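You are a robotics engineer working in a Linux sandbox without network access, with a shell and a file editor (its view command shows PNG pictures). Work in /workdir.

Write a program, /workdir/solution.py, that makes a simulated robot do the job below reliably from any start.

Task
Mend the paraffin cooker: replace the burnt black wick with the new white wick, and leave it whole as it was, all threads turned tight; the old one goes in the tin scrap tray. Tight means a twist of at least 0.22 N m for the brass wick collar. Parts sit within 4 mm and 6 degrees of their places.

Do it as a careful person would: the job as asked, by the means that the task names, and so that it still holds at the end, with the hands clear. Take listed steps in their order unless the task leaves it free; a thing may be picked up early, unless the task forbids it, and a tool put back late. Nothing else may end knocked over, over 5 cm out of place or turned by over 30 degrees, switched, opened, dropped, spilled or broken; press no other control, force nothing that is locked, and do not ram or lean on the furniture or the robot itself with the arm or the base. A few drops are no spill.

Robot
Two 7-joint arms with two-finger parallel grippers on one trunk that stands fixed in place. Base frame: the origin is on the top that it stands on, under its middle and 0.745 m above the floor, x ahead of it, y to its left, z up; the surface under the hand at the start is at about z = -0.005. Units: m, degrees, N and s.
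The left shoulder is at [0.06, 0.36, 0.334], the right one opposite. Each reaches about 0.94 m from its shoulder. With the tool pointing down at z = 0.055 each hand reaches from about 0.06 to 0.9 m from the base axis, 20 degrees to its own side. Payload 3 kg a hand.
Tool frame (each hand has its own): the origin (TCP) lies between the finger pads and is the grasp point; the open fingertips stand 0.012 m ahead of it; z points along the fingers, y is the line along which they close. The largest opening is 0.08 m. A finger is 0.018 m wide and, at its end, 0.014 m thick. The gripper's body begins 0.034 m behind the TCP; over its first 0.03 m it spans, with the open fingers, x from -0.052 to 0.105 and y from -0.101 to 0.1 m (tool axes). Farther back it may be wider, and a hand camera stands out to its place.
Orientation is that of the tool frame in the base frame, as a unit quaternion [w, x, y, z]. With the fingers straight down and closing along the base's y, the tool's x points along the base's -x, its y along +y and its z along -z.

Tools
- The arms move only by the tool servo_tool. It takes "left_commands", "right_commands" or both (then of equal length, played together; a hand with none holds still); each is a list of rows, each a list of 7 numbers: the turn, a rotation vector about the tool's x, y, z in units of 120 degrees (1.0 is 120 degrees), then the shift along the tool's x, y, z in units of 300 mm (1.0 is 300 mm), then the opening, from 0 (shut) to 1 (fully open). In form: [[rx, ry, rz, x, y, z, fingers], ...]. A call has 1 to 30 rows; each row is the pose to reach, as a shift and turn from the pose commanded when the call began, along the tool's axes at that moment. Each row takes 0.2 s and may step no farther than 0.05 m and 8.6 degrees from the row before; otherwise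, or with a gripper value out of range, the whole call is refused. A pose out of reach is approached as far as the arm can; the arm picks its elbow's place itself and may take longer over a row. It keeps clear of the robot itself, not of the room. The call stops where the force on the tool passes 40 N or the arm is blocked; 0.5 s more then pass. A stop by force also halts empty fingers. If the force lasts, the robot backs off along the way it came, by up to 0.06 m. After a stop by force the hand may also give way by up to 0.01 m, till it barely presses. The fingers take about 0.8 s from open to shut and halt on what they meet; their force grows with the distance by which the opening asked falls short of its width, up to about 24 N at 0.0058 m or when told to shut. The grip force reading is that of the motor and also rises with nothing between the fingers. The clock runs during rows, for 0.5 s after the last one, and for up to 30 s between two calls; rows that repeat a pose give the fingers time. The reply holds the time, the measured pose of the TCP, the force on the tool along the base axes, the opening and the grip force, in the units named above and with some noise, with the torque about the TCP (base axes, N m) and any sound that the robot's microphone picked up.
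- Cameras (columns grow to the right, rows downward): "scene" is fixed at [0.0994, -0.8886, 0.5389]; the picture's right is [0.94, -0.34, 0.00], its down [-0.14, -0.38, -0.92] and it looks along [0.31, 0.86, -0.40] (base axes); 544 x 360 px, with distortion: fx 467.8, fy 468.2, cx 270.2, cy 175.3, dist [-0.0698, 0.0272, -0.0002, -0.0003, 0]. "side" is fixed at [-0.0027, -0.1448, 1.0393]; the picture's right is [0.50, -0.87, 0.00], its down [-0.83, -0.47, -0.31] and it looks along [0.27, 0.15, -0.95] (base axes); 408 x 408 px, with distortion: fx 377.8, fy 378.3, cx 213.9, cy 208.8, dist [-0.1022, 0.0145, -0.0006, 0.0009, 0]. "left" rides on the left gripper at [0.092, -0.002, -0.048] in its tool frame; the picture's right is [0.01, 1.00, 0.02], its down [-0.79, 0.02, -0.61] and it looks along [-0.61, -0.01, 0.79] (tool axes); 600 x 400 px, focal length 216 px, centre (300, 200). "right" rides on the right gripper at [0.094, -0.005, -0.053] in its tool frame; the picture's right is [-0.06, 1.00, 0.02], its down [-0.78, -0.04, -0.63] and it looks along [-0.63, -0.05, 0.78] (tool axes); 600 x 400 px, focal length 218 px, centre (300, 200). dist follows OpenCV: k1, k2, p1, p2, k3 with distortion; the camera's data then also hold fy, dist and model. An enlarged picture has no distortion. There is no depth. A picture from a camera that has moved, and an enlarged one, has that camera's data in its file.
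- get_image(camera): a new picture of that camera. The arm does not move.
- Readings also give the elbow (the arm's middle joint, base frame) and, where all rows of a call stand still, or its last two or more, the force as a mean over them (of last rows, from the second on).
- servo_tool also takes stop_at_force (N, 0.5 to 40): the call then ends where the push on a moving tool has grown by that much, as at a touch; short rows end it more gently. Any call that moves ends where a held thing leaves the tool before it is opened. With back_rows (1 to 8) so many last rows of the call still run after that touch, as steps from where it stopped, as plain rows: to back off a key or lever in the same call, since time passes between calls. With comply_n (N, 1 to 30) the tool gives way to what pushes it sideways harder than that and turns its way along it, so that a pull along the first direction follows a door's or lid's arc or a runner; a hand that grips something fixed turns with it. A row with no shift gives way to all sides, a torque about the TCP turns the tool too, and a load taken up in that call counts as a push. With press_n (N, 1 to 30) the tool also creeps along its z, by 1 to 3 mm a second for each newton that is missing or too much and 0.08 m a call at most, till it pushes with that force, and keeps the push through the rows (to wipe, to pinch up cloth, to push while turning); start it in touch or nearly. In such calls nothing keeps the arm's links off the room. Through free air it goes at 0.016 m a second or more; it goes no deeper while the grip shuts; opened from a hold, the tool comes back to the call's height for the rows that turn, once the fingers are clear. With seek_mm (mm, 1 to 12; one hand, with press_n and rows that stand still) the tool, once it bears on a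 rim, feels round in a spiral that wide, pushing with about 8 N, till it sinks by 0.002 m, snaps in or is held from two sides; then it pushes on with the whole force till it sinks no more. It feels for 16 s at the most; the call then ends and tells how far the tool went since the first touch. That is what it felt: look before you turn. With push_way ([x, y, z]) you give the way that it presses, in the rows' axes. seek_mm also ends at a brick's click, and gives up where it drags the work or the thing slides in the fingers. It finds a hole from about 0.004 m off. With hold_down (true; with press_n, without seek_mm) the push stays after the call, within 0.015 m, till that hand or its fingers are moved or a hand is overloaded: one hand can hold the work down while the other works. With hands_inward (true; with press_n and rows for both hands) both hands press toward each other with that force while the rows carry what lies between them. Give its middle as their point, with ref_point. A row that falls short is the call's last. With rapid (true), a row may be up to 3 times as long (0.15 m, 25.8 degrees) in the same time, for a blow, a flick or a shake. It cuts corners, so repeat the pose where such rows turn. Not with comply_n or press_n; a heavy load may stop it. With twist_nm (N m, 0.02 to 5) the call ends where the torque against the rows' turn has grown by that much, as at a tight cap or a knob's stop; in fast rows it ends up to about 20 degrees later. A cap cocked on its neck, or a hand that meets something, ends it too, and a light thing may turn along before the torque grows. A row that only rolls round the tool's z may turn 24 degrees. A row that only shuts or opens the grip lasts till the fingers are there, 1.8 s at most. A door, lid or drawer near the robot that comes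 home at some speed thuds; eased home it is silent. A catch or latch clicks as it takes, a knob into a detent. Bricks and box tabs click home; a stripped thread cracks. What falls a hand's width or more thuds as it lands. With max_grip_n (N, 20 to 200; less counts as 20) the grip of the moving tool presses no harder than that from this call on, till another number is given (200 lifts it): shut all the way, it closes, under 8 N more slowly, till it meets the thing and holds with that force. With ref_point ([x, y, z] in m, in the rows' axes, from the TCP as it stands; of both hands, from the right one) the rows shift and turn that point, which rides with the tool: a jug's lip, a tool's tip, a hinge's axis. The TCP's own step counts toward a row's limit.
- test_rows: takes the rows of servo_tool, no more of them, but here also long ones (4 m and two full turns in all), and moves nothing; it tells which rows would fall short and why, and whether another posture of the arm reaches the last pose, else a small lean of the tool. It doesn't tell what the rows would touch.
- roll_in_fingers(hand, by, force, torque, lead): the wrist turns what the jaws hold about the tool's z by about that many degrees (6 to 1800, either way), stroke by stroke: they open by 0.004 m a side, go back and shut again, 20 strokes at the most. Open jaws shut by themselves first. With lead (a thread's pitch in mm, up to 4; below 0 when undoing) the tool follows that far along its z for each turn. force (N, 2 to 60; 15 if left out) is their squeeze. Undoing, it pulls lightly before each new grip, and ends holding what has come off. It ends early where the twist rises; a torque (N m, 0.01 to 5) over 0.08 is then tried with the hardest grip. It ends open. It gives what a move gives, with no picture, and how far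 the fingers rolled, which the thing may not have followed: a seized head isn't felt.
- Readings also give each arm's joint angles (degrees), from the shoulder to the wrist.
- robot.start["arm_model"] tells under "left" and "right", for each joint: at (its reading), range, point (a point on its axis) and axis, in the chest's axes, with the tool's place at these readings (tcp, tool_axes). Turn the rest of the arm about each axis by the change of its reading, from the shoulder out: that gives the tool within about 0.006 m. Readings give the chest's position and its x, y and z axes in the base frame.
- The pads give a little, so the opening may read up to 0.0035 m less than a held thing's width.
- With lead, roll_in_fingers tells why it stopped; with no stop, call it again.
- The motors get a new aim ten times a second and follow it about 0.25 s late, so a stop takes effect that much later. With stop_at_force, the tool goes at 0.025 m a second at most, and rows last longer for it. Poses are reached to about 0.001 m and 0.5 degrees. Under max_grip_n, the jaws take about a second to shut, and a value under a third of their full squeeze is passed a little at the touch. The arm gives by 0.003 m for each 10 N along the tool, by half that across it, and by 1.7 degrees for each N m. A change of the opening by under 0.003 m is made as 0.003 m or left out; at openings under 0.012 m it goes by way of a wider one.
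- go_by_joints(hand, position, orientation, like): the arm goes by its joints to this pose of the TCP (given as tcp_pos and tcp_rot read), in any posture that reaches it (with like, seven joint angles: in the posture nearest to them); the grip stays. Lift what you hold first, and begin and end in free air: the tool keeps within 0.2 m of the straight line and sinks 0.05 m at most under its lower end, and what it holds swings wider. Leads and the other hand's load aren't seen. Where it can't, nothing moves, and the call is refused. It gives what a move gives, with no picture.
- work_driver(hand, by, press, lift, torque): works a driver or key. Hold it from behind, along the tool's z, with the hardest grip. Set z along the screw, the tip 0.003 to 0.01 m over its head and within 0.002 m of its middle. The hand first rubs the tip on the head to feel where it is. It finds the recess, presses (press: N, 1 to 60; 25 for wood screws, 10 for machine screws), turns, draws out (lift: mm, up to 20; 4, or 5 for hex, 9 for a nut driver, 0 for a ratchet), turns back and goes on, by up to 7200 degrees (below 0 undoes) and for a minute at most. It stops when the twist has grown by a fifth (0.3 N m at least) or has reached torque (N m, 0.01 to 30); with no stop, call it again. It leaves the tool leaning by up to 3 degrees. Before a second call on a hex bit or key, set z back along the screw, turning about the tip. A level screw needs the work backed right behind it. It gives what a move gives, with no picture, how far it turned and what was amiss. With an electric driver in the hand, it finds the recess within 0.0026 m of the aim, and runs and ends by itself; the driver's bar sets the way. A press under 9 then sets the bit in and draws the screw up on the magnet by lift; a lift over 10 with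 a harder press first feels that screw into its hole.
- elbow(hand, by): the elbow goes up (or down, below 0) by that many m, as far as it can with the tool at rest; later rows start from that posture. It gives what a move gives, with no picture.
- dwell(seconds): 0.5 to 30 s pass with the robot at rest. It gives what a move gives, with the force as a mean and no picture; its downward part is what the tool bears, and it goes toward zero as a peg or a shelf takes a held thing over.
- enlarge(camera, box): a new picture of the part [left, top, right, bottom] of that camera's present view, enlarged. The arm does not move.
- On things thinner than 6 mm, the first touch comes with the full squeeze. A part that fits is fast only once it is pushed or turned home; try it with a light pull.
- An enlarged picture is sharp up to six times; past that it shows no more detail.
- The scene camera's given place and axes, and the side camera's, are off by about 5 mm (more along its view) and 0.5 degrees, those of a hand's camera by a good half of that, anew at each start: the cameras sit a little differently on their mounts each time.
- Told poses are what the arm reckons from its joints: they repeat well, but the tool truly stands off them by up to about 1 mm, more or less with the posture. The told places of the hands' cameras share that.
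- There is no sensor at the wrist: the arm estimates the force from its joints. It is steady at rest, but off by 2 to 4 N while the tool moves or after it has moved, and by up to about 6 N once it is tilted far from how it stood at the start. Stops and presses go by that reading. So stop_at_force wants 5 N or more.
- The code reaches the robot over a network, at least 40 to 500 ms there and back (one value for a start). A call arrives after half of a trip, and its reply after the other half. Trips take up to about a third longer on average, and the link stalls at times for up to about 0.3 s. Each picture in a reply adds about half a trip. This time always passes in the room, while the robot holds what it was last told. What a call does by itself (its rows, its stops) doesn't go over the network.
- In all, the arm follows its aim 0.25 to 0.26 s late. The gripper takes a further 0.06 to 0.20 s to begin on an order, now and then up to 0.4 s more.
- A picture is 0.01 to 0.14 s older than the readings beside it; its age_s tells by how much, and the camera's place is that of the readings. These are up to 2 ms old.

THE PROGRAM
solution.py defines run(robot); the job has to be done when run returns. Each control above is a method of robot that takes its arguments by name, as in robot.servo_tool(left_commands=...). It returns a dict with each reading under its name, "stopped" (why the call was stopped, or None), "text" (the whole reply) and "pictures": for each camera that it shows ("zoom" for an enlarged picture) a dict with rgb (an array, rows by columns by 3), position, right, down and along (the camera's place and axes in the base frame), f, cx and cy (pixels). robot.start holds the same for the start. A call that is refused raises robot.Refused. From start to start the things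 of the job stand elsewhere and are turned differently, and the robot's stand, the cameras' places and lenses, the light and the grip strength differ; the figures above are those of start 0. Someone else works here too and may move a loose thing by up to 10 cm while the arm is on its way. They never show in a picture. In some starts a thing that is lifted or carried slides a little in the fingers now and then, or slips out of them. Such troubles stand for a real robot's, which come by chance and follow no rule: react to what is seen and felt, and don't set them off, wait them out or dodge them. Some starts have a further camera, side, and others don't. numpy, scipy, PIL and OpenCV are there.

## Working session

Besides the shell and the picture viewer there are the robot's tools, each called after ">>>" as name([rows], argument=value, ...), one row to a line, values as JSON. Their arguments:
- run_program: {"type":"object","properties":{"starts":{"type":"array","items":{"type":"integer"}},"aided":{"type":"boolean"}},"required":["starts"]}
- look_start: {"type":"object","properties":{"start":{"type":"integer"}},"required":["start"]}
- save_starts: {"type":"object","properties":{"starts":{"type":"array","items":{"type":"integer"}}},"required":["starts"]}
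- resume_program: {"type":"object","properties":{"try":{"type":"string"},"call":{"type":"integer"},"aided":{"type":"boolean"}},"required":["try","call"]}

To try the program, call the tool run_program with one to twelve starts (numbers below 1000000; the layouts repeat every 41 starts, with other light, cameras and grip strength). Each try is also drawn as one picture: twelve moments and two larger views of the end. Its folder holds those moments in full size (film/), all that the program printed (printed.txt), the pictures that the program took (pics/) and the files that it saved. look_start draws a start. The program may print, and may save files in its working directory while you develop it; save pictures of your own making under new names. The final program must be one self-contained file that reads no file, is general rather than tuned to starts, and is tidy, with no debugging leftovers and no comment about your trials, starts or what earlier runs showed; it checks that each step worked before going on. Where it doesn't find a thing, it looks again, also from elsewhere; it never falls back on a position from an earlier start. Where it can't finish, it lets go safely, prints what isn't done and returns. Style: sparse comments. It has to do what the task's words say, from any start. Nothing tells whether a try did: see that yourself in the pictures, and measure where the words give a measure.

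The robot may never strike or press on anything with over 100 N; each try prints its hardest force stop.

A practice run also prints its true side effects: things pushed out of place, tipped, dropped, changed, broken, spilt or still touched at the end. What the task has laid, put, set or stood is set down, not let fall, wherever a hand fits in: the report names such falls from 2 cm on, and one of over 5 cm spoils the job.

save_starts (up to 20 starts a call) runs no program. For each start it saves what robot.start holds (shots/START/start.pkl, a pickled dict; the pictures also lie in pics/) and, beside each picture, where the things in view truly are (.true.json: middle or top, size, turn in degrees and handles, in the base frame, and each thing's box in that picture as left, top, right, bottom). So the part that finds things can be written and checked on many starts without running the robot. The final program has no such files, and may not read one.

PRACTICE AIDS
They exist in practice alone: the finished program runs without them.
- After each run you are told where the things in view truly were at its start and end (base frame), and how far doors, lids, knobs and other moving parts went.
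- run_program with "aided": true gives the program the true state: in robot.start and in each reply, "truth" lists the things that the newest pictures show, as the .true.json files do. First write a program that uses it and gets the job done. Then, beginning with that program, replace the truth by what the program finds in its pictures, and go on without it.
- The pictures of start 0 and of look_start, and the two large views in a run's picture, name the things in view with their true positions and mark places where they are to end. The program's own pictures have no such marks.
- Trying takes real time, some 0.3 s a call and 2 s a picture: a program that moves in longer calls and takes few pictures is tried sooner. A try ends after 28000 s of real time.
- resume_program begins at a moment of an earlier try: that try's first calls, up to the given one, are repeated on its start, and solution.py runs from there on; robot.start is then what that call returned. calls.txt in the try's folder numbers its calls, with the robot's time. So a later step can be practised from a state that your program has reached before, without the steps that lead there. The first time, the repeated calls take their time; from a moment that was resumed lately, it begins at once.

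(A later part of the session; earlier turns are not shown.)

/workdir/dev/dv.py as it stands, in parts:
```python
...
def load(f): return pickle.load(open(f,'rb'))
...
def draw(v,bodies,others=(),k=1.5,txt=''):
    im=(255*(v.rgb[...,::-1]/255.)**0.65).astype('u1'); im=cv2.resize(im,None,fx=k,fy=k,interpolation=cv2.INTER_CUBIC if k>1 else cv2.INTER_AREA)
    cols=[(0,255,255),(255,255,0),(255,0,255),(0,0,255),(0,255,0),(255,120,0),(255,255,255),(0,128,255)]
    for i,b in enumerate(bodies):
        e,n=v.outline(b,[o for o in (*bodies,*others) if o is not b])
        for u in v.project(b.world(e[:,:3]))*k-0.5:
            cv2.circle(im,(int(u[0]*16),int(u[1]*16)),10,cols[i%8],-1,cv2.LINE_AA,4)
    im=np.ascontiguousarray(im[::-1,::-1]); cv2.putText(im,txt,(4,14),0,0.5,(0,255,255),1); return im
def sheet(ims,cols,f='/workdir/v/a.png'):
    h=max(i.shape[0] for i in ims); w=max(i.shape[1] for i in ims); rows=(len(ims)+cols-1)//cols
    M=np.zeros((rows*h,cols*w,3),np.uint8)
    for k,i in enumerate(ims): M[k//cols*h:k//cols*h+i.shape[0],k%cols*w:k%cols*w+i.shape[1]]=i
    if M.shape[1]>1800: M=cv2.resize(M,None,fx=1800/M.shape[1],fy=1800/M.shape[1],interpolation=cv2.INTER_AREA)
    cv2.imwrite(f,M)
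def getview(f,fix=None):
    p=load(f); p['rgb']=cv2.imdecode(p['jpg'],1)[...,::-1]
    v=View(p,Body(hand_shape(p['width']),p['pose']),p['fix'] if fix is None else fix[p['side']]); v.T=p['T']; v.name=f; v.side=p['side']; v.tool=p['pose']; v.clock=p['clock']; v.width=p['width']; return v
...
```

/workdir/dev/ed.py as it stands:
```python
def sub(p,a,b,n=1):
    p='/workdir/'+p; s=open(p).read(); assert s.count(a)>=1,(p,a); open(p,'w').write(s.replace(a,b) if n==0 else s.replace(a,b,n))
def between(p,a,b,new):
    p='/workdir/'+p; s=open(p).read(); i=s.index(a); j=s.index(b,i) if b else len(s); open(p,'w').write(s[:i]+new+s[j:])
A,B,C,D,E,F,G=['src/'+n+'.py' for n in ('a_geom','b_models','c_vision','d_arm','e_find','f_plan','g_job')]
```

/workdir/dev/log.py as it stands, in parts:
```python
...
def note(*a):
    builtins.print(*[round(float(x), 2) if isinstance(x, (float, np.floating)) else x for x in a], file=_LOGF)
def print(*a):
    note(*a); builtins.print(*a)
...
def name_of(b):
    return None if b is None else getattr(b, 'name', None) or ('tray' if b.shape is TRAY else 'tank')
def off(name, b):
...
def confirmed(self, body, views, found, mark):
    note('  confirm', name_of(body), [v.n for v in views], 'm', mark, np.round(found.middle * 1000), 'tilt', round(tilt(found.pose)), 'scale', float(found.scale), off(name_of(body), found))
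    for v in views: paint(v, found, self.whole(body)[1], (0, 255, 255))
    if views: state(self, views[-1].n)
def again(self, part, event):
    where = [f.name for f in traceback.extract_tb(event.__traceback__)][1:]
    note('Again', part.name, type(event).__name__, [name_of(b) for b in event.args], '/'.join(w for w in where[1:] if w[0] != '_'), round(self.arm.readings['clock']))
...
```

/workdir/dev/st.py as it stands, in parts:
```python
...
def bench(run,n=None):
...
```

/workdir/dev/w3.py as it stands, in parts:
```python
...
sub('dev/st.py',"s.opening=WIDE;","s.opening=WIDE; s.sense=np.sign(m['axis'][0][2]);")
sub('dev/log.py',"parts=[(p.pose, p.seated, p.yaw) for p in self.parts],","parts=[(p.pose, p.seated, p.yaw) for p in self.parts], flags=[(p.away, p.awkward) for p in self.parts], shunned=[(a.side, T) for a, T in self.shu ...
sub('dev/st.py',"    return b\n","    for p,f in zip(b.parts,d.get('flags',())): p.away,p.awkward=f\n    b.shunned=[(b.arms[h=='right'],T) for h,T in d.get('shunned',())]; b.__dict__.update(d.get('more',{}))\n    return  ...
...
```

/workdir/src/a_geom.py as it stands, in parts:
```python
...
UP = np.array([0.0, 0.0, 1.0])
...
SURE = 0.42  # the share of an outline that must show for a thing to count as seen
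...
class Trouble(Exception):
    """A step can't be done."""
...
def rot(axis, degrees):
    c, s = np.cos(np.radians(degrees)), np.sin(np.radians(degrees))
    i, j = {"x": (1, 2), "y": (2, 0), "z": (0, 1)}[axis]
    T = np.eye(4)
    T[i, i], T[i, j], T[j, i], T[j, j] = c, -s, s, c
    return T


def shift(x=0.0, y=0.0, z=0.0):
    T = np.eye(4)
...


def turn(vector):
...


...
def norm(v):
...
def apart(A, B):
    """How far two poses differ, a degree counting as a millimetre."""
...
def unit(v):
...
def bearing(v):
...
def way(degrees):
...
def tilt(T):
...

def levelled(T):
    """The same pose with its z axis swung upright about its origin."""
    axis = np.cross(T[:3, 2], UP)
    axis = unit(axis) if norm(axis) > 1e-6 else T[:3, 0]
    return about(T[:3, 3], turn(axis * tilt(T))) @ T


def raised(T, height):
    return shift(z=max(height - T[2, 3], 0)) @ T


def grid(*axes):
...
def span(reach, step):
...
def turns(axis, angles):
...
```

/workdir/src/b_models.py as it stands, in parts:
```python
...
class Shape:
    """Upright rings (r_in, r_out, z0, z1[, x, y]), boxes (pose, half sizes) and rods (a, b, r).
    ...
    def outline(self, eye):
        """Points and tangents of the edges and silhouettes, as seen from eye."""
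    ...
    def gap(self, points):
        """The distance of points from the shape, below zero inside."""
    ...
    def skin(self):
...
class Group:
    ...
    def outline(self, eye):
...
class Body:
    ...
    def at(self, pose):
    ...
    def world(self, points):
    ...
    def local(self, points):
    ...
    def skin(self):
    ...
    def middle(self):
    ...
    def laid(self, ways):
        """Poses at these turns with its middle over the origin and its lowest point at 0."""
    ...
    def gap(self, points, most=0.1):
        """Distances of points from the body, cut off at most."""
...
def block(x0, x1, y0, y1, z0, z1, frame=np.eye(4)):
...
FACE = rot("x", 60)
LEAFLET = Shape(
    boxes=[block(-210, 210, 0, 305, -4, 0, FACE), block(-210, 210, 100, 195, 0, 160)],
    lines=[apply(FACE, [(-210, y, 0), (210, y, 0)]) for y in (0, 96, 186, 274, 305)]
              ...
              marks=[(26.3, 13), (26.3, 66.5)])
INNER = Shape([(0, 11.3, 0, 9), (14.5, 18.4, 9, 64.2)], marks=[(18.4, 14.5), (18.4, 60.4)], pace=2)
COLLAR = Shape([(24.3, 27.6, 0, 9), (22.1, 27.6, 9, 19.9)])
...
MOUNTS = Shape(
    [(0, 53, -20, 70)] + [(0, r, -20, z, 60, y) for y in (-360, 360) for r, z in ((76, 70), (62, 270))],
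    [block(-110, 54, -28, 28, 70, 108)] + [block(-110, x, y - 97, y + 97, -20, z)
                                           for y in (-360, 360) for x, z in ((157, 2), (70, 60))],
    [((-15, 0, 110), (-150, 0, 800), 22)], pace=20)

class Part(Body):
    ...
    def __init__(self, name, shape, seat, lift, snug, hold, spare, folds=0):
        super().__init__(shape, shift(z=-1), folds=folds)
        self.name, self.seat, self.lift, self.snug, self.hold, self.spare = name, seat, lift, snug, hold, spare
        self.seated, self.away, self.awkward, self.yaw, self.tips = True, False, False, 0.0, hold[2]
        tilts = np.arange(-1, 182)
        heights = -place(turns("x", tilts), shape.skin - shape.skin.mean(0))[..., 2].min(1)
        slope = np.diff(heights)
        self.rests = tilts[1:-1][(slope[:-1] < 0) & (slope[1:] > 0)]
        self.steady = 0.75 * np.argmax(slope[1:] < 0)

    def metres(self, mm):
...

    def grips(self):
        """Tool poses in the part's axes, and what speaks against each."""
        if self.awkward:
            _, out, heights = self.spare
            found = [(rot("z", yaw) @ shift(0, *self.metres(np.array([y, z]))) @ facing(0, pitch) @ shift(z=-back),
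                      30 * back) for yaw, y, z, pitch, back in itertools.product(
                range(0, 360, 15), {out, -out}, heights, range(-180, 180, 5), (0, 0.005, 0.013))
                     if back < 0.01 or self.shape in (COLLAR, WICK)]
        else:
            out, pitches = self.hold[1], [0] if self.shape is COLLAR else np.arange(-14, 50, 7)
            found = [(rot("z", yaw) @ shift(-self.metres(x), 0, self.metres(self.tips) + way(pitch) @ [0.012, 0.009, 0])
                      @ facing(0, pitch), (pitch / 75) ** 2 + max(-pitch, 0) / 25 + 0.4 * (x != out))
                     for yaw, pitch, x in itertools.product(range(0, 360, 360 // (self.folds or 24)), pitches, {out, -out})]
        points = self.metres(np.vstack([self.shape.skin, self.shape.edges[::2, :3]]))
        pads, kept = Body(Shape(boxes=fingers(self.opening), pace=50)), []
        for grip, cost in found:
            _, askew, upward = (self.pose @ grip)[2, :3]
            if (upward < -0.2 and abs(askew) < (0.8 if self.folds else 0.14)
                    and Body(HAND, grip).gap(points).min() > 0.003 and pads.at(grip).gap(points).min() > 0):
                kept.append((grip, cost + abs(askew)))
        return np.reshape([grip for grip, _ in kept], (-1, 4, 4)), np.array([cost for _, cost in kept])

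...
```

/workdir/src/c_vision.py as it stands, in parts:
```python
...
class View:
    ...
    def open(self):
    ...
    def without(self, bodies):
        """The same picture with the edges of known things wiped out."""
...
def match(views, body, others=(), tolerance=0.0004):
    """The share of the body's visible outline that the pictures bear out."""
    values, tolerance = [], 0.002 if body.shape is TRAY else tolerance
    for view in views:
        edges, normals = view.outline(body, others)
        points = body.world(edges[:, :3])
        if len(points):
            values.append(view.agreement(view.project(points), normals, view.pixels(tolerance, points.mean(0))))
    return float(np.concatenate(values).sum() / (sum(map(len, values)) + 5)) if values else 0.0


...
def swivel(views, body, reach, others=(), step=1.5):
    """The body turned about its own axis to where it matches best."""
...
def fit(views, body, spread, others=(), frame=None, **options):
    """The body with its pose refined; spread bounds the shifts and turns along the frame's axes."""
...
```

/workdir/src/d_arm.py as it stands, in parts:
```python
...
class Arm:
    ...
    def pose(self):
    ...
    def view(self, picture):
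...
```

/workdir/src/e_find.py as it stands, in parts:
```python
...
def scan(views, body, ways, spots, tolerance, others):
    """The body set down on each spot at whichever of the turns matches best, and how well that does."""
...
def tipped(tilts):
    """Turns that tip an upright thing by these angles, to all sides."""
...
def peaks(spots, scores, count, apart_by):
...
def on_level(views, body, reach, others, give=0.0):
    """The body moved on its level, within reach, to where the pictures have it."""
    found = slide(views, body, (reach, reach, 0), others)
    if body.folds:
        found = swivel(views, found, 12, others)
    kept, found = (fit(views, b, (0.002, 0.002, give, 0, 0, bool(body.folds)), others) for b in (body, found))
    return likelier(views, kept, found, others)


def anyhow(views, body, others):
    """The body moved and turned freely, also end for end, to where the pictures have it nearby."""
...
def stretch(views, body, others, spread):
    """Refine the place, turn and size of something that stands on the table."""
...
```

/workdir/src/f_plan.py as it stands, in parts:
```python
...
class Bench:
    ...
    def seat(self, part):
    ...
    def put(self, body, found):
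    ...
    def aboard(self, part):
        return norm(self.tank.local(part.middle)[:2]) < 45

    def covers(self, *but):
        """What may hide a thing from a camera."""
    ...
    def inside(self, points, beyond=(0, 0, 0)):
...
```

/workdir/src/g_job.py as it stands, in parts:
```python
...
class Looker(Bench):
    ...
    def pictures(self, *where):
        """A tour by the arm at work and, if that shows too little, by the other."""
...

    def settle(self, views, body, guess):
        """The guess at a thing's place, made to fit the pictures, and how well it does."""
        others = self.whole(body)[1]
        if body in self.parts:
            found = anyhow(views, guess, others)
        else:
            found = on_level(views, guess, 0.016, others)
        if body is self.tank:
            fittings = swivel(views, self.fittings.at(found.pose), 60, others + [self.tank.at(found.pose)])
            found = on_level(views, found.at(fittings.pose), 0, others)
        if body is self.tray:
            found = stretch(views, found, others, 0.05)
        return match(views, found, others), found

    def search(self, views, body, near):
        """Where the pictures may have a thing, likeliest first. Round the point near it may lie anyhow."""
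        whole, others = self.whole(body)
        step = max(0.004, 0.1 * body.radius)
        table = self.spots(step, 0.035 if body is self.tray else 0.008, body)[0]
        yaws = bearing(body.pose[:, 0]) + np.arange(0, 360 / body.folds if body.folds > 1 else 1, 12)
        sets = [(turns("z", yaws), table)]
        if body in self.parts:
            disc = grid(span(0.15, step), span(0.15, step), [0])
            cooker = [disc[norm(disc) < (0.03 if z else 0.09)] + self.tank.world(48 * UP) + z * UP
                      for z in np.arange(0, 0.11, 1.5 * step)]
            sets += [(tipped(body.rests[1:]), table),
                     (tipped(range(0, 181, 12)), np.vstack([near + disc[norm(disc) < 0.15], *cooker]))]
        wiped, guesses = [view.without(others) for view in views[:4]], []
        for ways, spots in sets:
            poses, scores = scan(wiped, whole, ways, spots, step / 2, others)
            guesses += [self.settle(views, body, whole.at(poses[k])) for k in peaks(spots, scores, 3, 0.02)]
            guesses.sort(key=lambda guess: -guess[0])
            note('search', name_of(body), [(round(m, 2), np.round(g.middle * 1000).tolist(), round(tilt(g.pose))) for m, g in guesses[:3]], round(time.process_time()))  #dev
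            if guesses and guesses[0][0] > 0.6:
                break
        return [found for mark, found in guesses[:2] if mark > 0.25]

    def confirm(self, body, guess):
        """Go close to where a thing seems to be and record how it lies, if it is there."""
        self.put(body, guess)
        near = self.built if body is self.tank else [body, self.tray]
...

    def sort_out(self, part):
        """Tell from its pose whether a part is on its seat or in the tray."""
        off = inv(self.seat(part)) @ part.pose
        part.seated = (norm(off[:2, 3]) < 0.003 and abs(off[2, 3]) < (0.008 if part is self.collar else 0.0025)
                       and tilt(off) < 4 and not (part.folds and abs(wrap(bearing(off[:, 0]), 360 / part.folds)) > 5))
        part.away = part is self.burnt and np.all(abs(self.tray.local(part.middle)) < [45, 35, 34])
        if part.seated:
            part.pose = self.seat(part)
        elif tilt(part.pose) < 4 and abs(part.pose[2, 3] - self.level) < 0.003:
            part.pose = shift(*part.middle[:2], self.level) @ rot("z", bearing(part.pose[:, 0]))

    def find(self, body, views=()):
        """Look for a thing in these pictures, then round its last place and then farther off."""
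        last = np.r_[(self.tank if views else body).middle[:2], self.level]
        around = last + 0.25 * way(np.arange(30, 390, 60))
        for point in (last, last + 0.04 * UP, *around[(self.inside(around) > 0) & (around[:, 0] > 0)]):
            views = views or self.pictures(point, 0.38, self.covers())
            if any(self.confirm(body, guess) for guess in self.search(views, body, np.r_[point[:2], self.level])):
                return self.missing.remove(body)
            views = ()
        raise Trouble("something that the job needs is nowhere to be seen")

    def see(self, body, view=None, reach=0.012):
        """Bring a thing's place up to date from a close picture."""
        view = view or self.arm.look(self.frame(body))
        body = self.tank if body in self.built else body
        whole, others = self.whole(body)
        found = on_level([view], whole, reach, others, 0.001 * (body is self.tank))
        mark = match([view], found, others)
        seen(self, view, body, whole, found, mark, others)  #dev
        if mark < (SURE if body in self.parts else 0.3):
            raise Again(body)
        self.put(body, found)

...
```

```bash
cd /workdir && grep -c "^search" runs/02[1-5]*/log.txt | tr '\n' ' '; echo; grep -H -E "^Again inner" runs/0[12]*/log.txt | cut -c1-120 | uniq | head; grep -B8 -m1 "^Again inner" runs/025_start22/log.txt | cut -c1-150; grep -h -E "confirm.* m 0\.(4[2-9]|5)" runs/02[1-5]*/log.txt | cut -c1-150 | uniq | head -20; python3 - <<'E'
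import pickle
d=pickle.load(open('/workdir/runs/025_start22/v101.pkl','rb')); print(d['T']['narrow inner sleeve'])
E
```

```text
runs/021_start0/log.txt:3 runs/021_start1/log.txt:2 runs/021_start10/log.txt:0 runs/021_start2/log.txt:3 runs/021_start4/log.txt:2 runs/021_start5/log.txt:3 runs/021_start6/log.txt:0 runs/021_start7/log.txt:0 runs/021_start8/log.txt:3 runs/021_start9/log.txt:4 runs/022_start0/log.txt:2 runs/022_start10/log.txt:3 runs/022_start15/log.txt:3 runs/022_start6/log.txt:2 runs/022_start7/log.txt:4 runs/022_start9/log.txt:2 runs/023_start9/log.txt:0 runs/024_start1/log.txt:19 runs/024_start10/log.txt:26 runs/024_start12/log.txt:10 runs/024_start3/log.txt:3 runs/025_start10/log.txt:2 runs/025_start11/log.txt:2 runs/025_start14/log.txt:3 runs/025_start16/log.txt:6 runs/025_start21/log.txt:2 runs/025_start22/log.txt:16 runs/025_start23/log.txt:2 runs/025_start36/log.txt:2 
runs/021_start9/log.txt:Again inner sleeve Again ['inner sleeve'] ['take', 'approach', 'see'] 999
runs/024_start12/log.txt:Again inner sleeve Lost [] carry/lower/go/move/jaws/send 348
runs/025_start22/log.txt:Again inner sleeve Again ['inner sleeve'] carry/take/approach/see 1198
    1191.2 l n 6 [ 238.1 -139.7  112.9] yaw -15.7 lean 0.0 0.1 F [ 1.7 -0.1  0.8] tz -0.13 w 65.6 0 el 0.03 sl 0.05 
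      ! hardest press of base, trunk or arm so far: 44 N
    1192.6 l n 1 [ 238.1 -139.8  112.7] yaw -15.7 lean 0.0 0.1 F [ 1.7 -0.1  0.8] tz -0.13 w 79.6 0 el 0.03 sl 0.05 
== inner sleeve tank left 7 [ 0.24  -0.137]  0 -> 0 167
      ! hardest press of base, trunk or arm so far: 44 N
    1196.4 l n11 [320.8   0.1  93.2] yaw 15.2 lean -0.1 6.9 F [ 2.9 -1.2  0.5] tz -0.07 w 79.6 0 el 0.02 sl 0.05 
      ! hardest press of base, trunk or arm so far: 44 N
  see v90 inner sleeve m -0.01 moved [-0.3  0.4] 0.0 err [  5.5 -36.8] z 6.0 tilt 90
Again inner sleeve Again ['inner sleeve'] carry/take/approach/see 1198
  confirm collar [114, 115, 116] m 0.52 [ 552. -205.   25.] tilt 93 scale 1.05 err [293.3 -89.2] z -63.8 tilt 0
  confirm flame spreader [45, 46, 47] m 0.47 [ 359. -376.   21.] tilt 56 scale 0.99 err [  68.5 -203.6] z -138.9 tilt 0
  confirm inner sleeve [54, 55, 56] m 0.57 [251. -53.  67.] tilt 90 scale 1.05 err [0.  0.5] z -0.7 tilt 90
  confirm inner sleeve [100, 101, 102] m 0.53 [315.  38.  12.] tilt 90 scale 0.99 err [0.2 0.6] z 5.8 tilt 90
{'name': 'narrow inner sleeve', 'centre': [0.315, 0.037, 0.013], 'size': [0.036, 0.036, 0.064], 'yaw': 2.0, 'tilt': 90, 'foot_top_z': [-0.012, 0.038], 'n': 101}
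```

```bash
cd /workdir && cat mont.py; python3 - <<'E'
import cv2,numpy as np
ims=[cv2.imread('/workdir/runs/025_start22/o%03d.jpg'%n) for n in (100,101,102)]
cv2.imwrite('/workdir/v/a.png',np.hstack([cv2.resize(i,(600,400)) for i in ims]))
E
```

```text
import sys,cv2,numpy as np
out=sys.argv[1]; cols=int(sys.argv[2]); fs=sys.argv[3:]
rot=False
if fs[0]=='-r': rot=True; fs=fs[1:]
ims=[]
for f in fs:
    i=cv2.imread(f)
    if rot: i=np.ascontiguousarray(i[::-1,::-1])
    i=(255*(i/255.)**0.7).astype(np.uint8)
    cv2.putText(i,f[-28:],(4,14),0,0.45,(0,255,255),1); ims.append(i)
h=max(i.shape[0] for i in ims); w=max(i.shape[1] for i in ims)
rows=(len(ims)+cols-1)//cols
M=np.zeros((rows*h,cols*w,3),np.uint8)
for k,i in enumerate(ims): M[k//cols*h:k//cols*h+i.shape[0],k%cols*w:k%cols*w+i.shape[1]]=i
if M.shape[1]>1800: M=cv2.resize(M,None,fx=1800/M.shape[1],fy=1800/M.shape[1],interpolation=cv2.INTER_AREA)
cv2.imwrite(out,M)
```

View /workdir/v/a.png

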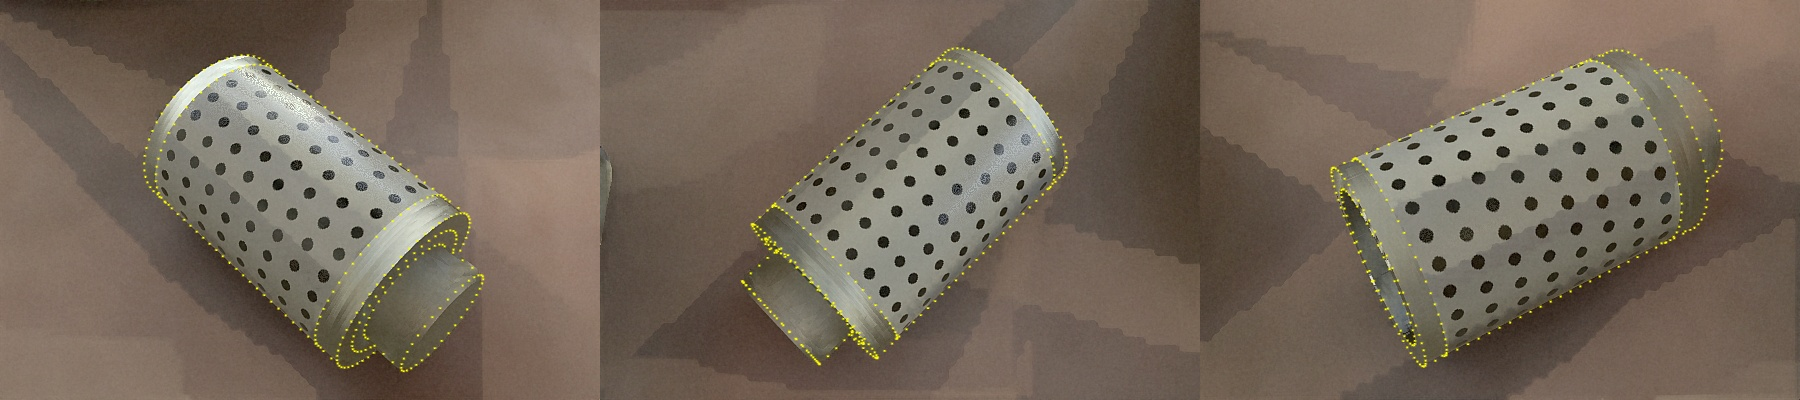

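```bash
cd /workdir/dev && export OMP_NUM_THREADS=1 && rm -rf src_025 && cp -r ../src src_025 && cat > e.py <<'E'
from ed import *
between(A,'def levelled(T):','def raised','')
sub(B,"INNER = Shape([(0, 11.3, 0, 9), (14.5, 18.4, 9, 64.2)], marks=[(18.4, 14.5), (18.4, 60.4)], pace=2)",
"""INNER = Shape([(0, 11.3, 0, 9), (0, 18.4, 9, 12), (14.5, 18.4, 12, 64.2)],
              marks=[(18.4, 14.5), (18.4, 60.4)], pace=2)""")
sub(B,"for r, z in ((76, 70), (62, 270))]","for r, z in ((80, 70), (74, 270))]")
sub(B,"(-150, 0, 800), 22)","(-150, 0, 800), 38)")
sub(B,'''    def grips(self):''','''    def rested(self, level):
        """The same part on a bare top, at the nearest tilt at which it can lie there."""
        lean = tilt(self.pose)
        axis = unit(np.cross(UP, self.pose[:3, 2]))
        T = turn(axis * min(self.rests - lean, key=abs)) @ shift(*-self.pose[:3, 3]) @ self.pose
        return self.at(shift(*self.middle[:2], level) @ self.laid(T[None])[0])

    def nearest(self, others):
        """Its distance from the other bodies, below zero if it sticks in one."""
        points = self.world(self.points)
        return min(other.gap(points, 0.01).min() for other in others)

    def grips(self):''')
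sub(B,"        points = self.metres(np.vstack([self.shape.skin, self.shape.edges[::2, :3]]))\n","        points = self.metres(self.points)\n")
sub(B,"        tilts = np.arange(-1, 182)\n","        self.points = np.vstack([shape.skin, shape.edges[::2, :3]])\n        tilts = np.arange(-1, 182)\n")
sub(C,"/ (sum(map(len, values)) + 5)) if values","/ max(sum(map(len, values)), 35 * len(views))) if values")
sub(E,'''    if body.folds:
        found = swivel(views, found, 12, others)
    kept, found = (fit(views, b, (0.002, 0.002, give, 0, 0, bool(body.folds)), others) for b in (body, found))
''','''    lying = abs(body.pose[2, 2]) < 0.99
    if body.folds and not lying:
        found = swivel(views, found, 12, others)
    kept, found = (fit(views, b, (0.002, 0.002, give, 0, 0, lying or bool(body.folds)), others) for b in (body, found))
''')
between(G,'    def settle(self','    def sort_out','''    def settle(self, views, body, guess):
        """The guess at a thing's place, made to fit the pictures, and how well it does."""
        others = self.whole(body)[1]
        if body in self.parts:
            found = anyhow(views, guess, others)
            flat = found.rested(self.level)
            propped = abs(found.nearest(others)) < 0.004 and found.skin[:, 2].min() > self.level - 0.004
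            if not propped or apart(flat.pose, found.pose) < 0.012:
                found = on_level(views, flat, 0.004, others, 0.001)
            if found.nearest(others) < -0.004:
                return 0, found
        else:
            found = on_level(views, guess, 0.016, others)
        if body is self.tank:
            fittings = swivel(views, self.fittings.at(found.pose), 60, others + [self.tank.at(found.pose)])
            found = on_level(views, found.at(fittings.pose), 0, others)
        if body is self.tray:
            found = stretch(views, found, others, 0.05)
        return match(views, found, others), found

    def haunts(self, body, near, step):
        """Sets of turns and spots at which a thing may be. Round the point near it may lie anyhow."""
        table = self.spots(step, 0.035 if body is self.tray else 0.008, body)[0]
        yield turns("z", bearing(body.pose[:, 0]) + np.arange(0, 360 / body.folds if body.folds > 1 else 1, 12)), table
        if body in self.parts:
            yield tipped(body.rests[1:]), table
            disc, every = grid(span(0.09, step), span(0.09, step), [0]), tipped(range(0, 181, 12))
            yield every, np.vstack([disc[norm(disc) < (0.03 if z else 0.09)] + self.tank.world(48 * UP) + z * UP
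                                    for z in np.arange(0, 0.125, step)])
            yield every, grid(span(0.14, step), span(0.14, step), [0]) + near

    def search(self, views, body, near):
        """Where the pictures may have a thing, likeliest first."""
        whole, others = self.whole(body)
        wiped, step, guesses = [view.without(others) for view in views], max(0.004, 0.1 * body.radius), []
        tries = [body.at(self.seat(body))] if body in self.parts else []
        for ways, spots in self.haunts(body, near, step):
            poses, scores = scan(wiped[:4], whole, ways, spots, step / 2, others)
            hits = [whole.at(poses[k]) for k in peaks(spots, scores, 20, 0.02)]
            tries += [hit for hit in hits if body not in self.parts or hit.nearest(others) > -2 * step][:3]
            guesses += [self.settle(wiped, body, tries.pop()) for _ in range(len(tries))]
            guesses.sort(key=lambda guess: 0.2 * norm(guess[1].middle - near) - guess[0])
            searched(body, views, guesses)  #dev
            if guesses and guesses[0][0] > 0.6:
                break
        return [found for mark, found in guesses[:2] if mark > 0.25]

    def confirm(self, body, guess):
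        """Go close to where a thing seems to be and record how it lies, if it is there."""
        before = body.at(body.pose)
        self.put(body, guess)
        near = [body, self.tray] + self.built * self.aboard(body)
        views = self.pictures(guess.middle, 0.13 + 1.3 * body.radius, near, guess.skin)
        mark, found = self.settle(views, body, guess) if views else (0, guess)
        confirmed(self, body, views, found, mark)  #dev
        self.put(body, found if mark > SURE else before)
        if mark > SURE and body in self.parts:
            self.sort_out(body)
        return mark > SURE

''')
sub(G,'''        elif tilt(part.pose) < 4 and abs(part.pose[2, 3] - self.level) < 0.003:
            part.pose = shift(*part.middle[:2], self.level) @ rot("z", bearing(part.pose[:, 0]))
''','''        elif apart(part.rested(self.level).pose, part.pose) < 0.004:
            part.pose = part.rested(self.level).pose
''')
sub(F,"        return norm(self.tank.local(part.middle)[:2]) < 45","        return bool(norm(self.tank.local(part.middle)[:2]) < 45)")
sub('dev/log.py','def again(self','''def searched(body, views, guesses):
    note('search', name_of(body), 'v%d-%d' % (views[0].n, views[-1].n), [(round(m, 2), np.round(g.middle * 1000).astype(int).tolist(), round(tilt(g.pose))) for m, g in guesses[:3]], round(time.process_time()))
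def again(self''')
E
python3 e.py; cat > ts.py <<'E'
# replay the searches of logged runs
from st import *
import re
TRUE = {'pot stand': 'black pot stand', 'flame spreader': 'flame spreader', 'casing': 'orange burner casing', 'outer sleeve': 'flanged outer sleeve',
        'inner sleeve': 'narrow inner sleeve', 'collar': 'brass wick collar', 'burnt wick': 'burnt black wick', 'new wick': 'new white wick','tank': 'green paraffin cooker tank', 'tray': 'tin scrap tray'}
LAST={}
def searched(body,views,guesses): LAST['g']=guesses
def cases(run):
    clocks={int(f[-7:-4]):load(f)['clock'] for f in sorted(glob.glob('/workdir/runs/%s/v*.pkl'%run))}
    t=0; out=[]
    for l in open('/workdir/runs/%s/log.txt'%run):
        m=re.match(r' +([\d.]+) [lr] n',l)
        if m: t=float(m[1])
        m=re.match(r'search ([a-z ]+?) (\[|v\d)',l)
        if m and t>200:
            ns=[n for n in clocks if clocks[n]<t+12][-3:]
            if (m[1],ns) not in out and sum(c[0]==m[1] for c in out)<3: out.append((m[1],ns))
    return out
def body_of(b,name): return b.tray if name=='tray' else b.tank if name=='tank' else [p for p in b.parts if p.name==name][0]
def bench_before(run,n): return bench(run,max(k for k in (int(f[-7:-4]) for f in glob.glob('/workdir/runs/%s/s*.pkl'%run)) if k<=n))
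if __name__=='__main__':
  for run in sys.argv[1:]:
    for name,ns in cases(run):
        b=bench_before(run,ns[0]); body=body_of(b,name); vs=[getview('/workdir/runs/%s/v%03d.pkl'%(run,n)) for n in ns]
        t=vs[-1].T.get(TRUE[name]); c=np.array(t.get('centre') or t['top']); t0=time.time()
        b.search(vs,body,np.r_[c[:2]+0.04,b.level])
        print(run,name,ns[0],'true',(c*1000).astype(int),t.get('tilt'),'old'*(t['n']<ns[0]),[(round(m,2),int(norm(g.middle-c)*1000),round(tilt(g.pose))) for m,g in LAST['g'][:4]],'%.0fs'%(time.time()-t0),flush=True)
E
(python3 ts.py 024_start1 024_start10 024_start3 025_start14 > /tmp/a.txt 2>&1 &); python3 ts.py 024_start12 025_start22 025_start16 022_start7 022_start15 022_start10 > /tmp/b.txt 2>&1; sleep 20; cat /tmp/a.txt /tmp/b.txt
```

```text
Traceback (most recent call last):
  File "/workdir/dev/ts.py", line 26, in <module>
    b.search(vs,body,np.r_[c[:2]+0.04,b.level])
    ~~~~~~~~^^^^^^^^^^^^^^^^^^^^^^^^^^^^^^^^^^^
  File "/workdir/src/g_job.py", line 151, in search
    searched(body, views, guesses)  #dev
    ^^^^^^^^
NameError: name 'searched' is not defined
Traceback (most recent call last):
  File "/workdir/dev/ts.py", line 26, in <module>
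    b.search(vs,body,np.r_[c[:2]+0.04,b.level])
    ~~~~~~~~^^^^^^^^^^^^^^^^^^^^^^^^^^^^^^^^^^^
  File "/workdir/src/g_job.py", line 151, in search
    searched(body, views, guesses)  #dev
    ^^^^^^^^
NameError: name 'searched' is not defined
```

```bash
cd /workdir/dev && export OMP_NUM_THREADS=1 && sed -i 's/^def cases(run):/import dv; dv.searched=searched; dv.note=note; dv.name_of=name_of\ndef cases(run):/' ts.py; python3 ts.py 024_start1 024_start10 024_start3 025_start14 > /tmp/a.txt 2>&1 & cd /workdir/dev; OMP_NUM_THREADS=1 python3 ts.py 024_start12 025_start22 025_start16 022_start7 022_start15 022_start10 > /tmp/b.txt 2>&1; wait; cat /tmp/a.txt /tmp/b.txt
```

```text
Still running in the background as job /tmp/bash_jobs.1000/5839aa6c6133 (pid 6991).
```

```bash
cat /tmp/a.txt /tmp/b.txt; ps aux | grep ts.py | head
```

```text
024_start1 outer sleeve 40 true [ 396 -172   37] 0  [(0.75, 0, 0), (0.75, 0, 0), (0.75, 0, 0), (0.27, 139, 163)] 9s
024_start1 collar 63 true [ 259 -116   69] 0  [(0.65, 729, 90), (0.26, 406, 180), (0.24, 394, 90), (0.21, 356, 180)] 19s
024_start1 collar 72 true [ 259 -116   69] 0  [(0.39, 13, 169), (0.32, 302, 90), (0.35, 385, 21), (0.28, 88, 82)] 70s
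024_start1 collar 81 true [ 259 -116   69] 0  [(0.32, 129, 108), (0.27, 24, 147), (0.27, 607, 180), (0.19, 370, 180)] 58s
024_start10 flame spreader 24 true [ 290 -172  147] 0  [(0.28, 370, 18), (0.12, 326, 147), (0.1, 0, 5), (0.13, 491, 0)] 65s
024_start10 flame spreader 27 true [ 290 -172  147] 0  [(0.55, 744, 147), (0.45, 732, 147), (0.25, 483, 18), (0.08, 367, 147)] 63s
024_start10 flame spreader 36 true [ 290 -172  147] 0  [(0.21, 276, 11), (0.14, 17, 157), (0.14, 295, 147), (0.05, 265, 180)] 43s
025_start14 collar 63 true [316  -2  10] 0  [(0.9, 0, 0), (0.9, 0, 0), (0.18, 335, 18), (0, 179, 180)] 8s
024_start12 inner sleeve 36 true [251 -54  67] 90  [(0.59, 340, 19), (0.52, 7, 108), (0.4, 101, 90), (0.4, 101, 90)] 77s
024_start12 inner sleeve 42 true [251 -54  67] 90  [(0.65, 384, 112), (0.62, 336, 25), (0.35, 338, 0), (0.34, 345, 180)] 25s
024_start12 inner sleeve 45 true [251 -54  67] 90  [(0.48, 1, 87), (0.33, 16, 76), (0.27, 60, 112), (0.14, 107, 90)] 51s
025_start22 casing 28 true [ 239 -146  102] 0  [(0.51, 7, 169), (0.5, 6, 11), (0.49, 7, 169), (0.45, 8, 16)] 66s
025_start22 casing 31 true [ 239 -146  102] 0  [(0.45, 19, 170), (0.43, 7, 9), (0.43, 8, 9), (0.4, 7, 8)] 65s
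025_start22 casing 34 true [ 239 -146  102] 0  [(0.49, 0, 0), (0.49, 0, 0), (0.49, 0, 0), (0.39, 53, 82)] 59s
025_start22 inner sleeve 91 true [315  37  13] 90  [(0.43, 0, 90), (0.42, 0, 90), (0.29, 104, 104), (0.27, 18, 0)] 80s
025_start22 inner sleeve 94 true [315  37  13] 90  [(0.59, 346, 22), (0.51, 1, 90), (0.37, 19, 180), (0.42, 351, 180)] 80s
025_start22 inner sleeve 97 true [315  37  13] 90  [(0.42, 0, 90), (0.33, 382, 74), (0.12, 112, 90), (0.12, 18, 180)] 48s
025_start16 collar 65 true [612 439   4] 0  [(0.73, 1, 0), (0.73, 1, 0), (0.39, 878, 0), (0, 705, 180)] 7s
022_start7 new wick 58 true [158  28   6] 0  [(0.84, 1, 0), (0.23, 105, 0), (0.24, 151, 0), (0, 199, 180)] 8s
022_start7 new wick 64 true [96 -2  6] 0  [(0.75, 1, 0), (0.22, 49, 180), (0.16, 168, 0), (0, 195, 0)] 9s
022_start15 outer sleeve 83 true [ 309 -422   30] 0  [(0.73, 1, 0), (0.73, 1, 0), (0.73, 1, 0), (0, 201, 180)] 10s
agent     7017  0.0  0.0   4320  2632 ?        S    17:04   0:00 grep ts.py
```

```bash
cd /workdir/dev && export OMP_NUM_THREADS=1 && cat > t4.py <<'E'
from ts import *
ims=[]
for run,name,n in (('024_start1','collar',63),('024_start10','flame spreader',24),('024_start12','inner sleeve',42)):
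    b=bench_before(run,n); body=body_of(b,name); vs=[getview('/workdir/runs/%s/v%03d.pkl'%(run,k)) for k in range(n,n+3)]
    s=body.at(b.seat(body)); o=b.covers(body)
    print(match(vs,s,o),match([v.without(o) for v in vs],s,o), s.nearest(o))
    g=[]
    if name!='flame spreader': b.search(vs,body,b.tank.pose[:3,3]); g=[x for _,x in LAST['g'][:2]]
    ims+=[draw(v,g+[s]*0,o,1) for v in vs]
sheet(ims,3)
E
python3 t4.py
```

```text
0.7830293508598755 0.25058330132259427 0.0007382013094911214
0.5869490741454642 0.08108171024633425 0.0009919141938135932
0.2178537983155329 0.01071735406276923 0.0009420857388197162
```

View /workdir/v/a.png

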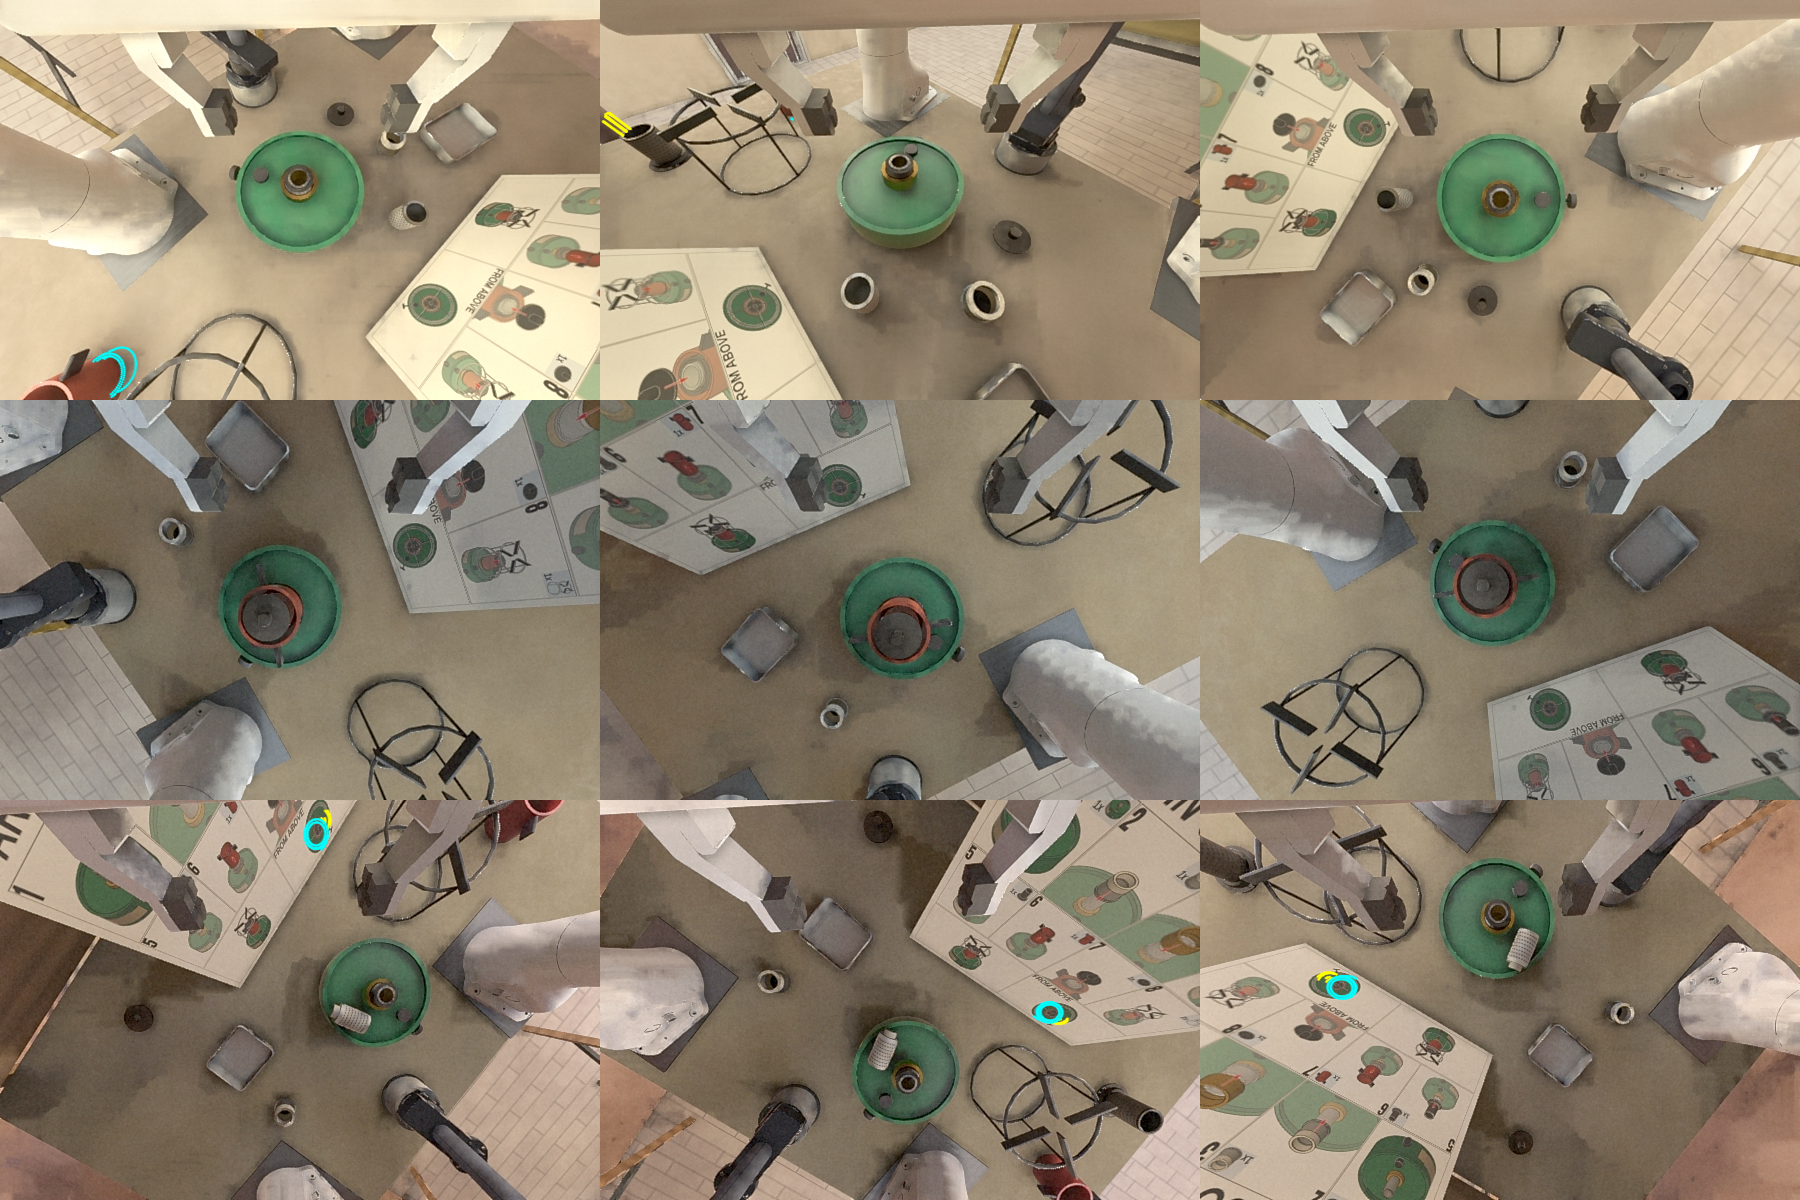

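```bash
cd /workdir/dev && export OMP_NUM_THREADS=1 && cat > e.py <<'E'
from ed import *
sub(B,"block(-210, 210, 0, 305, -4, 0, FACE)","block(-210, 210, 0, 305, -30, 0, FACE)")
sub(C,"/ max(sum(map(len, values)), 35 * len(views))) if values","/ (sum(map(len, values)) + 5)) if values")
sub(G,'''        return match(views, found, others), found

''','''        shown, full = (sum(len(view.outline(found, others, framed)[0]) for view in views) for framed in (True, False))
        return match(views, found, others) * min(shown / full * max(len(views) / 1.3, 2), 1), found

''')
between(G,'    def haunts(self','    def confirm','''    def haunts(self, body, near, reach, step):
        """Sets of turns and spots at which a thing may be: on the table, on the cooker or propped up."""
        table = self.spots(step, 0.035 if body is self.tray else 0.008, body)[0]
        table = table[norm(table - near) < reach]
        yield turns("z", bearing(body.pose[:, 0]) + np.arange(0, 360 / body.folds if body.folds > 1 else 1, 12)), table
        if body in self.parts:
            disc, every = grid(span(0.09, step), span(0.09, step), [0]), tipped(range(0, 181, 12))
            deck = self.tank.world(48 * UP) + disc
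            yield tipped(body.rests), np.vstack([table, deck[norm(disc) < 0.09]])
            yield every, np.vstack([deck[norm(disc) < (0.025 if z else 0.09)] + z * UP for z in np.arange(0, 0.125, step)])
            yield every, grid(span(0.14, step), span(0.14, step), [0]) + near

    def search(self, views, body, near, reach):
        """Where the pictures may have a thing, one place after another."""
        whole, others = self.whole(body)
        if body in self.parts and match(views, body.at(self.seat(body)), others, 0.002) > 0.4:
            yield body.at(self.seat(body))
        wiped, step, guesses = [view.without(others) for view in views[:4]], max(0.004, 0.1 * body.radius), []
        for ways, spots in self.haunts(body, near, reach, step):
            poses, scores = scan(wiped, whole, ways, spots, step / 2, others)
            hits = [whole.at(poses[k]) for k in peaks(spots, scores, 20, 0.02)]
            hits = [hit for hit in hits if body not in self.parts or hit.nearest(others) > -2 * step]
            guesses = sorted(guesses + [self.settle(views, body, hit) for hit in hits[:3]], key=lambda guess: guess[0])
            searched(body, views, guesses[::-1])  #dev
            if guesses and guesses[-1][0] > 0.38:
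                yield guesses[-1][1]
                guesses = [guess for guess in guesses if norm(guess[1].middle - guesses[-1][1].middle) > 0.01]
        yield from (found for mark, found in guesses[-1:] if mark > 0.25)

''')
between(G,'    def find(self','    def see(self','''    def find(self, body, views=()):
        """Look for a thing in these pictures, then round its last place and then farther off."""
        last = np.r_[(self.tank if views else body).middle[:2], self.level]
        around = np.vstack([last + radius * way(np.arange(30, 390, 60)) for radius in (0.22, 0.45)])
        for point in (last, last + 0.04 * UP, *around[(self.inside(around) > 0) & (around[:, 0] > 0)]):
            reach, views = 0.7 if views else 0.28, views or self.pictures(point, 0.36, self.covers())
            for guess in self.search(views, body, np.r_[point[:2], self.level], reach):
                if self.confirm(body, guess):
                    return self.missing.remove(body)
            views = ()
        raise Trouble("something that the job needs is nowhere to be seen")

''')
sub('dev/ts.py','''        b.search(vs,body,np.r_[c[:2]+0.04,b.level])
''','''        ys=[]
        for g in b.search(vs,body,np.r_[c[:2]+0.04,b.level],0.28):
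            ys.append((round(match(vs,g,b.covers(body),0.002),2),int(norm(g.middle-c)*1000),round(tilt(g.pose))))
            if ys[-1][1]<8: break
''')
sub('dev/ts.py',"[(round(m,2),int(norm(g.middle-c)*1000),round(tilt(g.pose))) for m,g in LAST['g'][:4]]","ys")
E
python3 e.py; python3 ts.py 024_start1 024_start10 024_start3 025_start14 022_start15 022_start10 > /tmp/a.txt 2>&1 & cd /workdir/dev; OMP_NUM_THREADS=1 python3 ts.py 024_start12 025_start22 025_start16 022_start7  > /tmp/b.txt 2>&1; wait; cat /tmp/a.txt /tmp/b.txt
```

```text
024_start1 outer sleeve 40 true [ 396 -172   37] 0  [(0.84, 0, 0)] 8s
024_start1 collar 63 true [ 259 -116   69] 0  [(0.84, 4, 0)] 0s
024_start1 collar 72 true [ 259 -116   69] 0  [(0.9, 4, 0)] 0s
024_start1 collar 81 true [ 259 -116   69] 0  [(0.68, 4, 0)] 0s
024_start10 flame spreader 24 true [ 290 -172  147] 0  [(0.66, 2, 0)] 0s
024_start10 flame spreader 27 true [ 290 -172  147] 0  [(0.65, 2, 0)] 0s
024_start10 flame spreader 36 true [ 290 -172  147] 0  [(0.66, 2, 0)] 0s
025_start14 collar 63 true [316  -2  10] 0  [(0.48, 204, 0), (0.94, 0, 0)] 7s
022_start15 outer sleeve 83 true [ 309 -422   30] 0  [(0.43, 229, 0), (0.86, 1, 0)] 8s
022_start10 collar 63 true [179 -96   9] 0  [(0.8, 145, 0), (0.88, 1, 0)] 6s
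024_start12 inner sleeve 36 true [251 -54  67] 90  [(0.53, 1, 89)] 19s
024_start12 inner sleeve 42 true [251 -54  67] 90  [(0.49, 8, 109), (0.43, 15, 53), (0.35, 61, 92)] 72s
024_start12 inner sleeve 45 true [251 -54  67] 90  [(0.53, 1, 87)] 14s
025_start22 casing 28 true [ 239 -146  102] 0  [(0.82, 0, 0)] 0s
025_start22 casing 31 true [ 239 -146  102] 0  [(0.83, 0, 0)] 0s
025_start22 casing 34 true [ 239 -146  102] 0  [(0.84, 0, 0)] 0s
025_start22 inner sleeve 91 true [315  37  13] 90  [(0.41, 0, 90)] 20s
025_start22 inner sleeve 94 true [315  37  13] 90  [(0.38, 19, 180)] 73s
025_start22 inner sleeve 97 true [315  37  13] 90  [(0.5, 210, 0), (0.4, 0, 90)] 17s
025_start16 collar 65 true [612 439   4] 0  [(0.75, 1, 0)] 7s
022_start7 new wick 58 true [158  28   6] 0  [(0.54, 216, 0), (0.87, 1, 0)] 7s
022_start7 new wick 64 true [96 -2  6] 0  [(0.61, 216, 0), (0.8, 1, 0)] 8s
```

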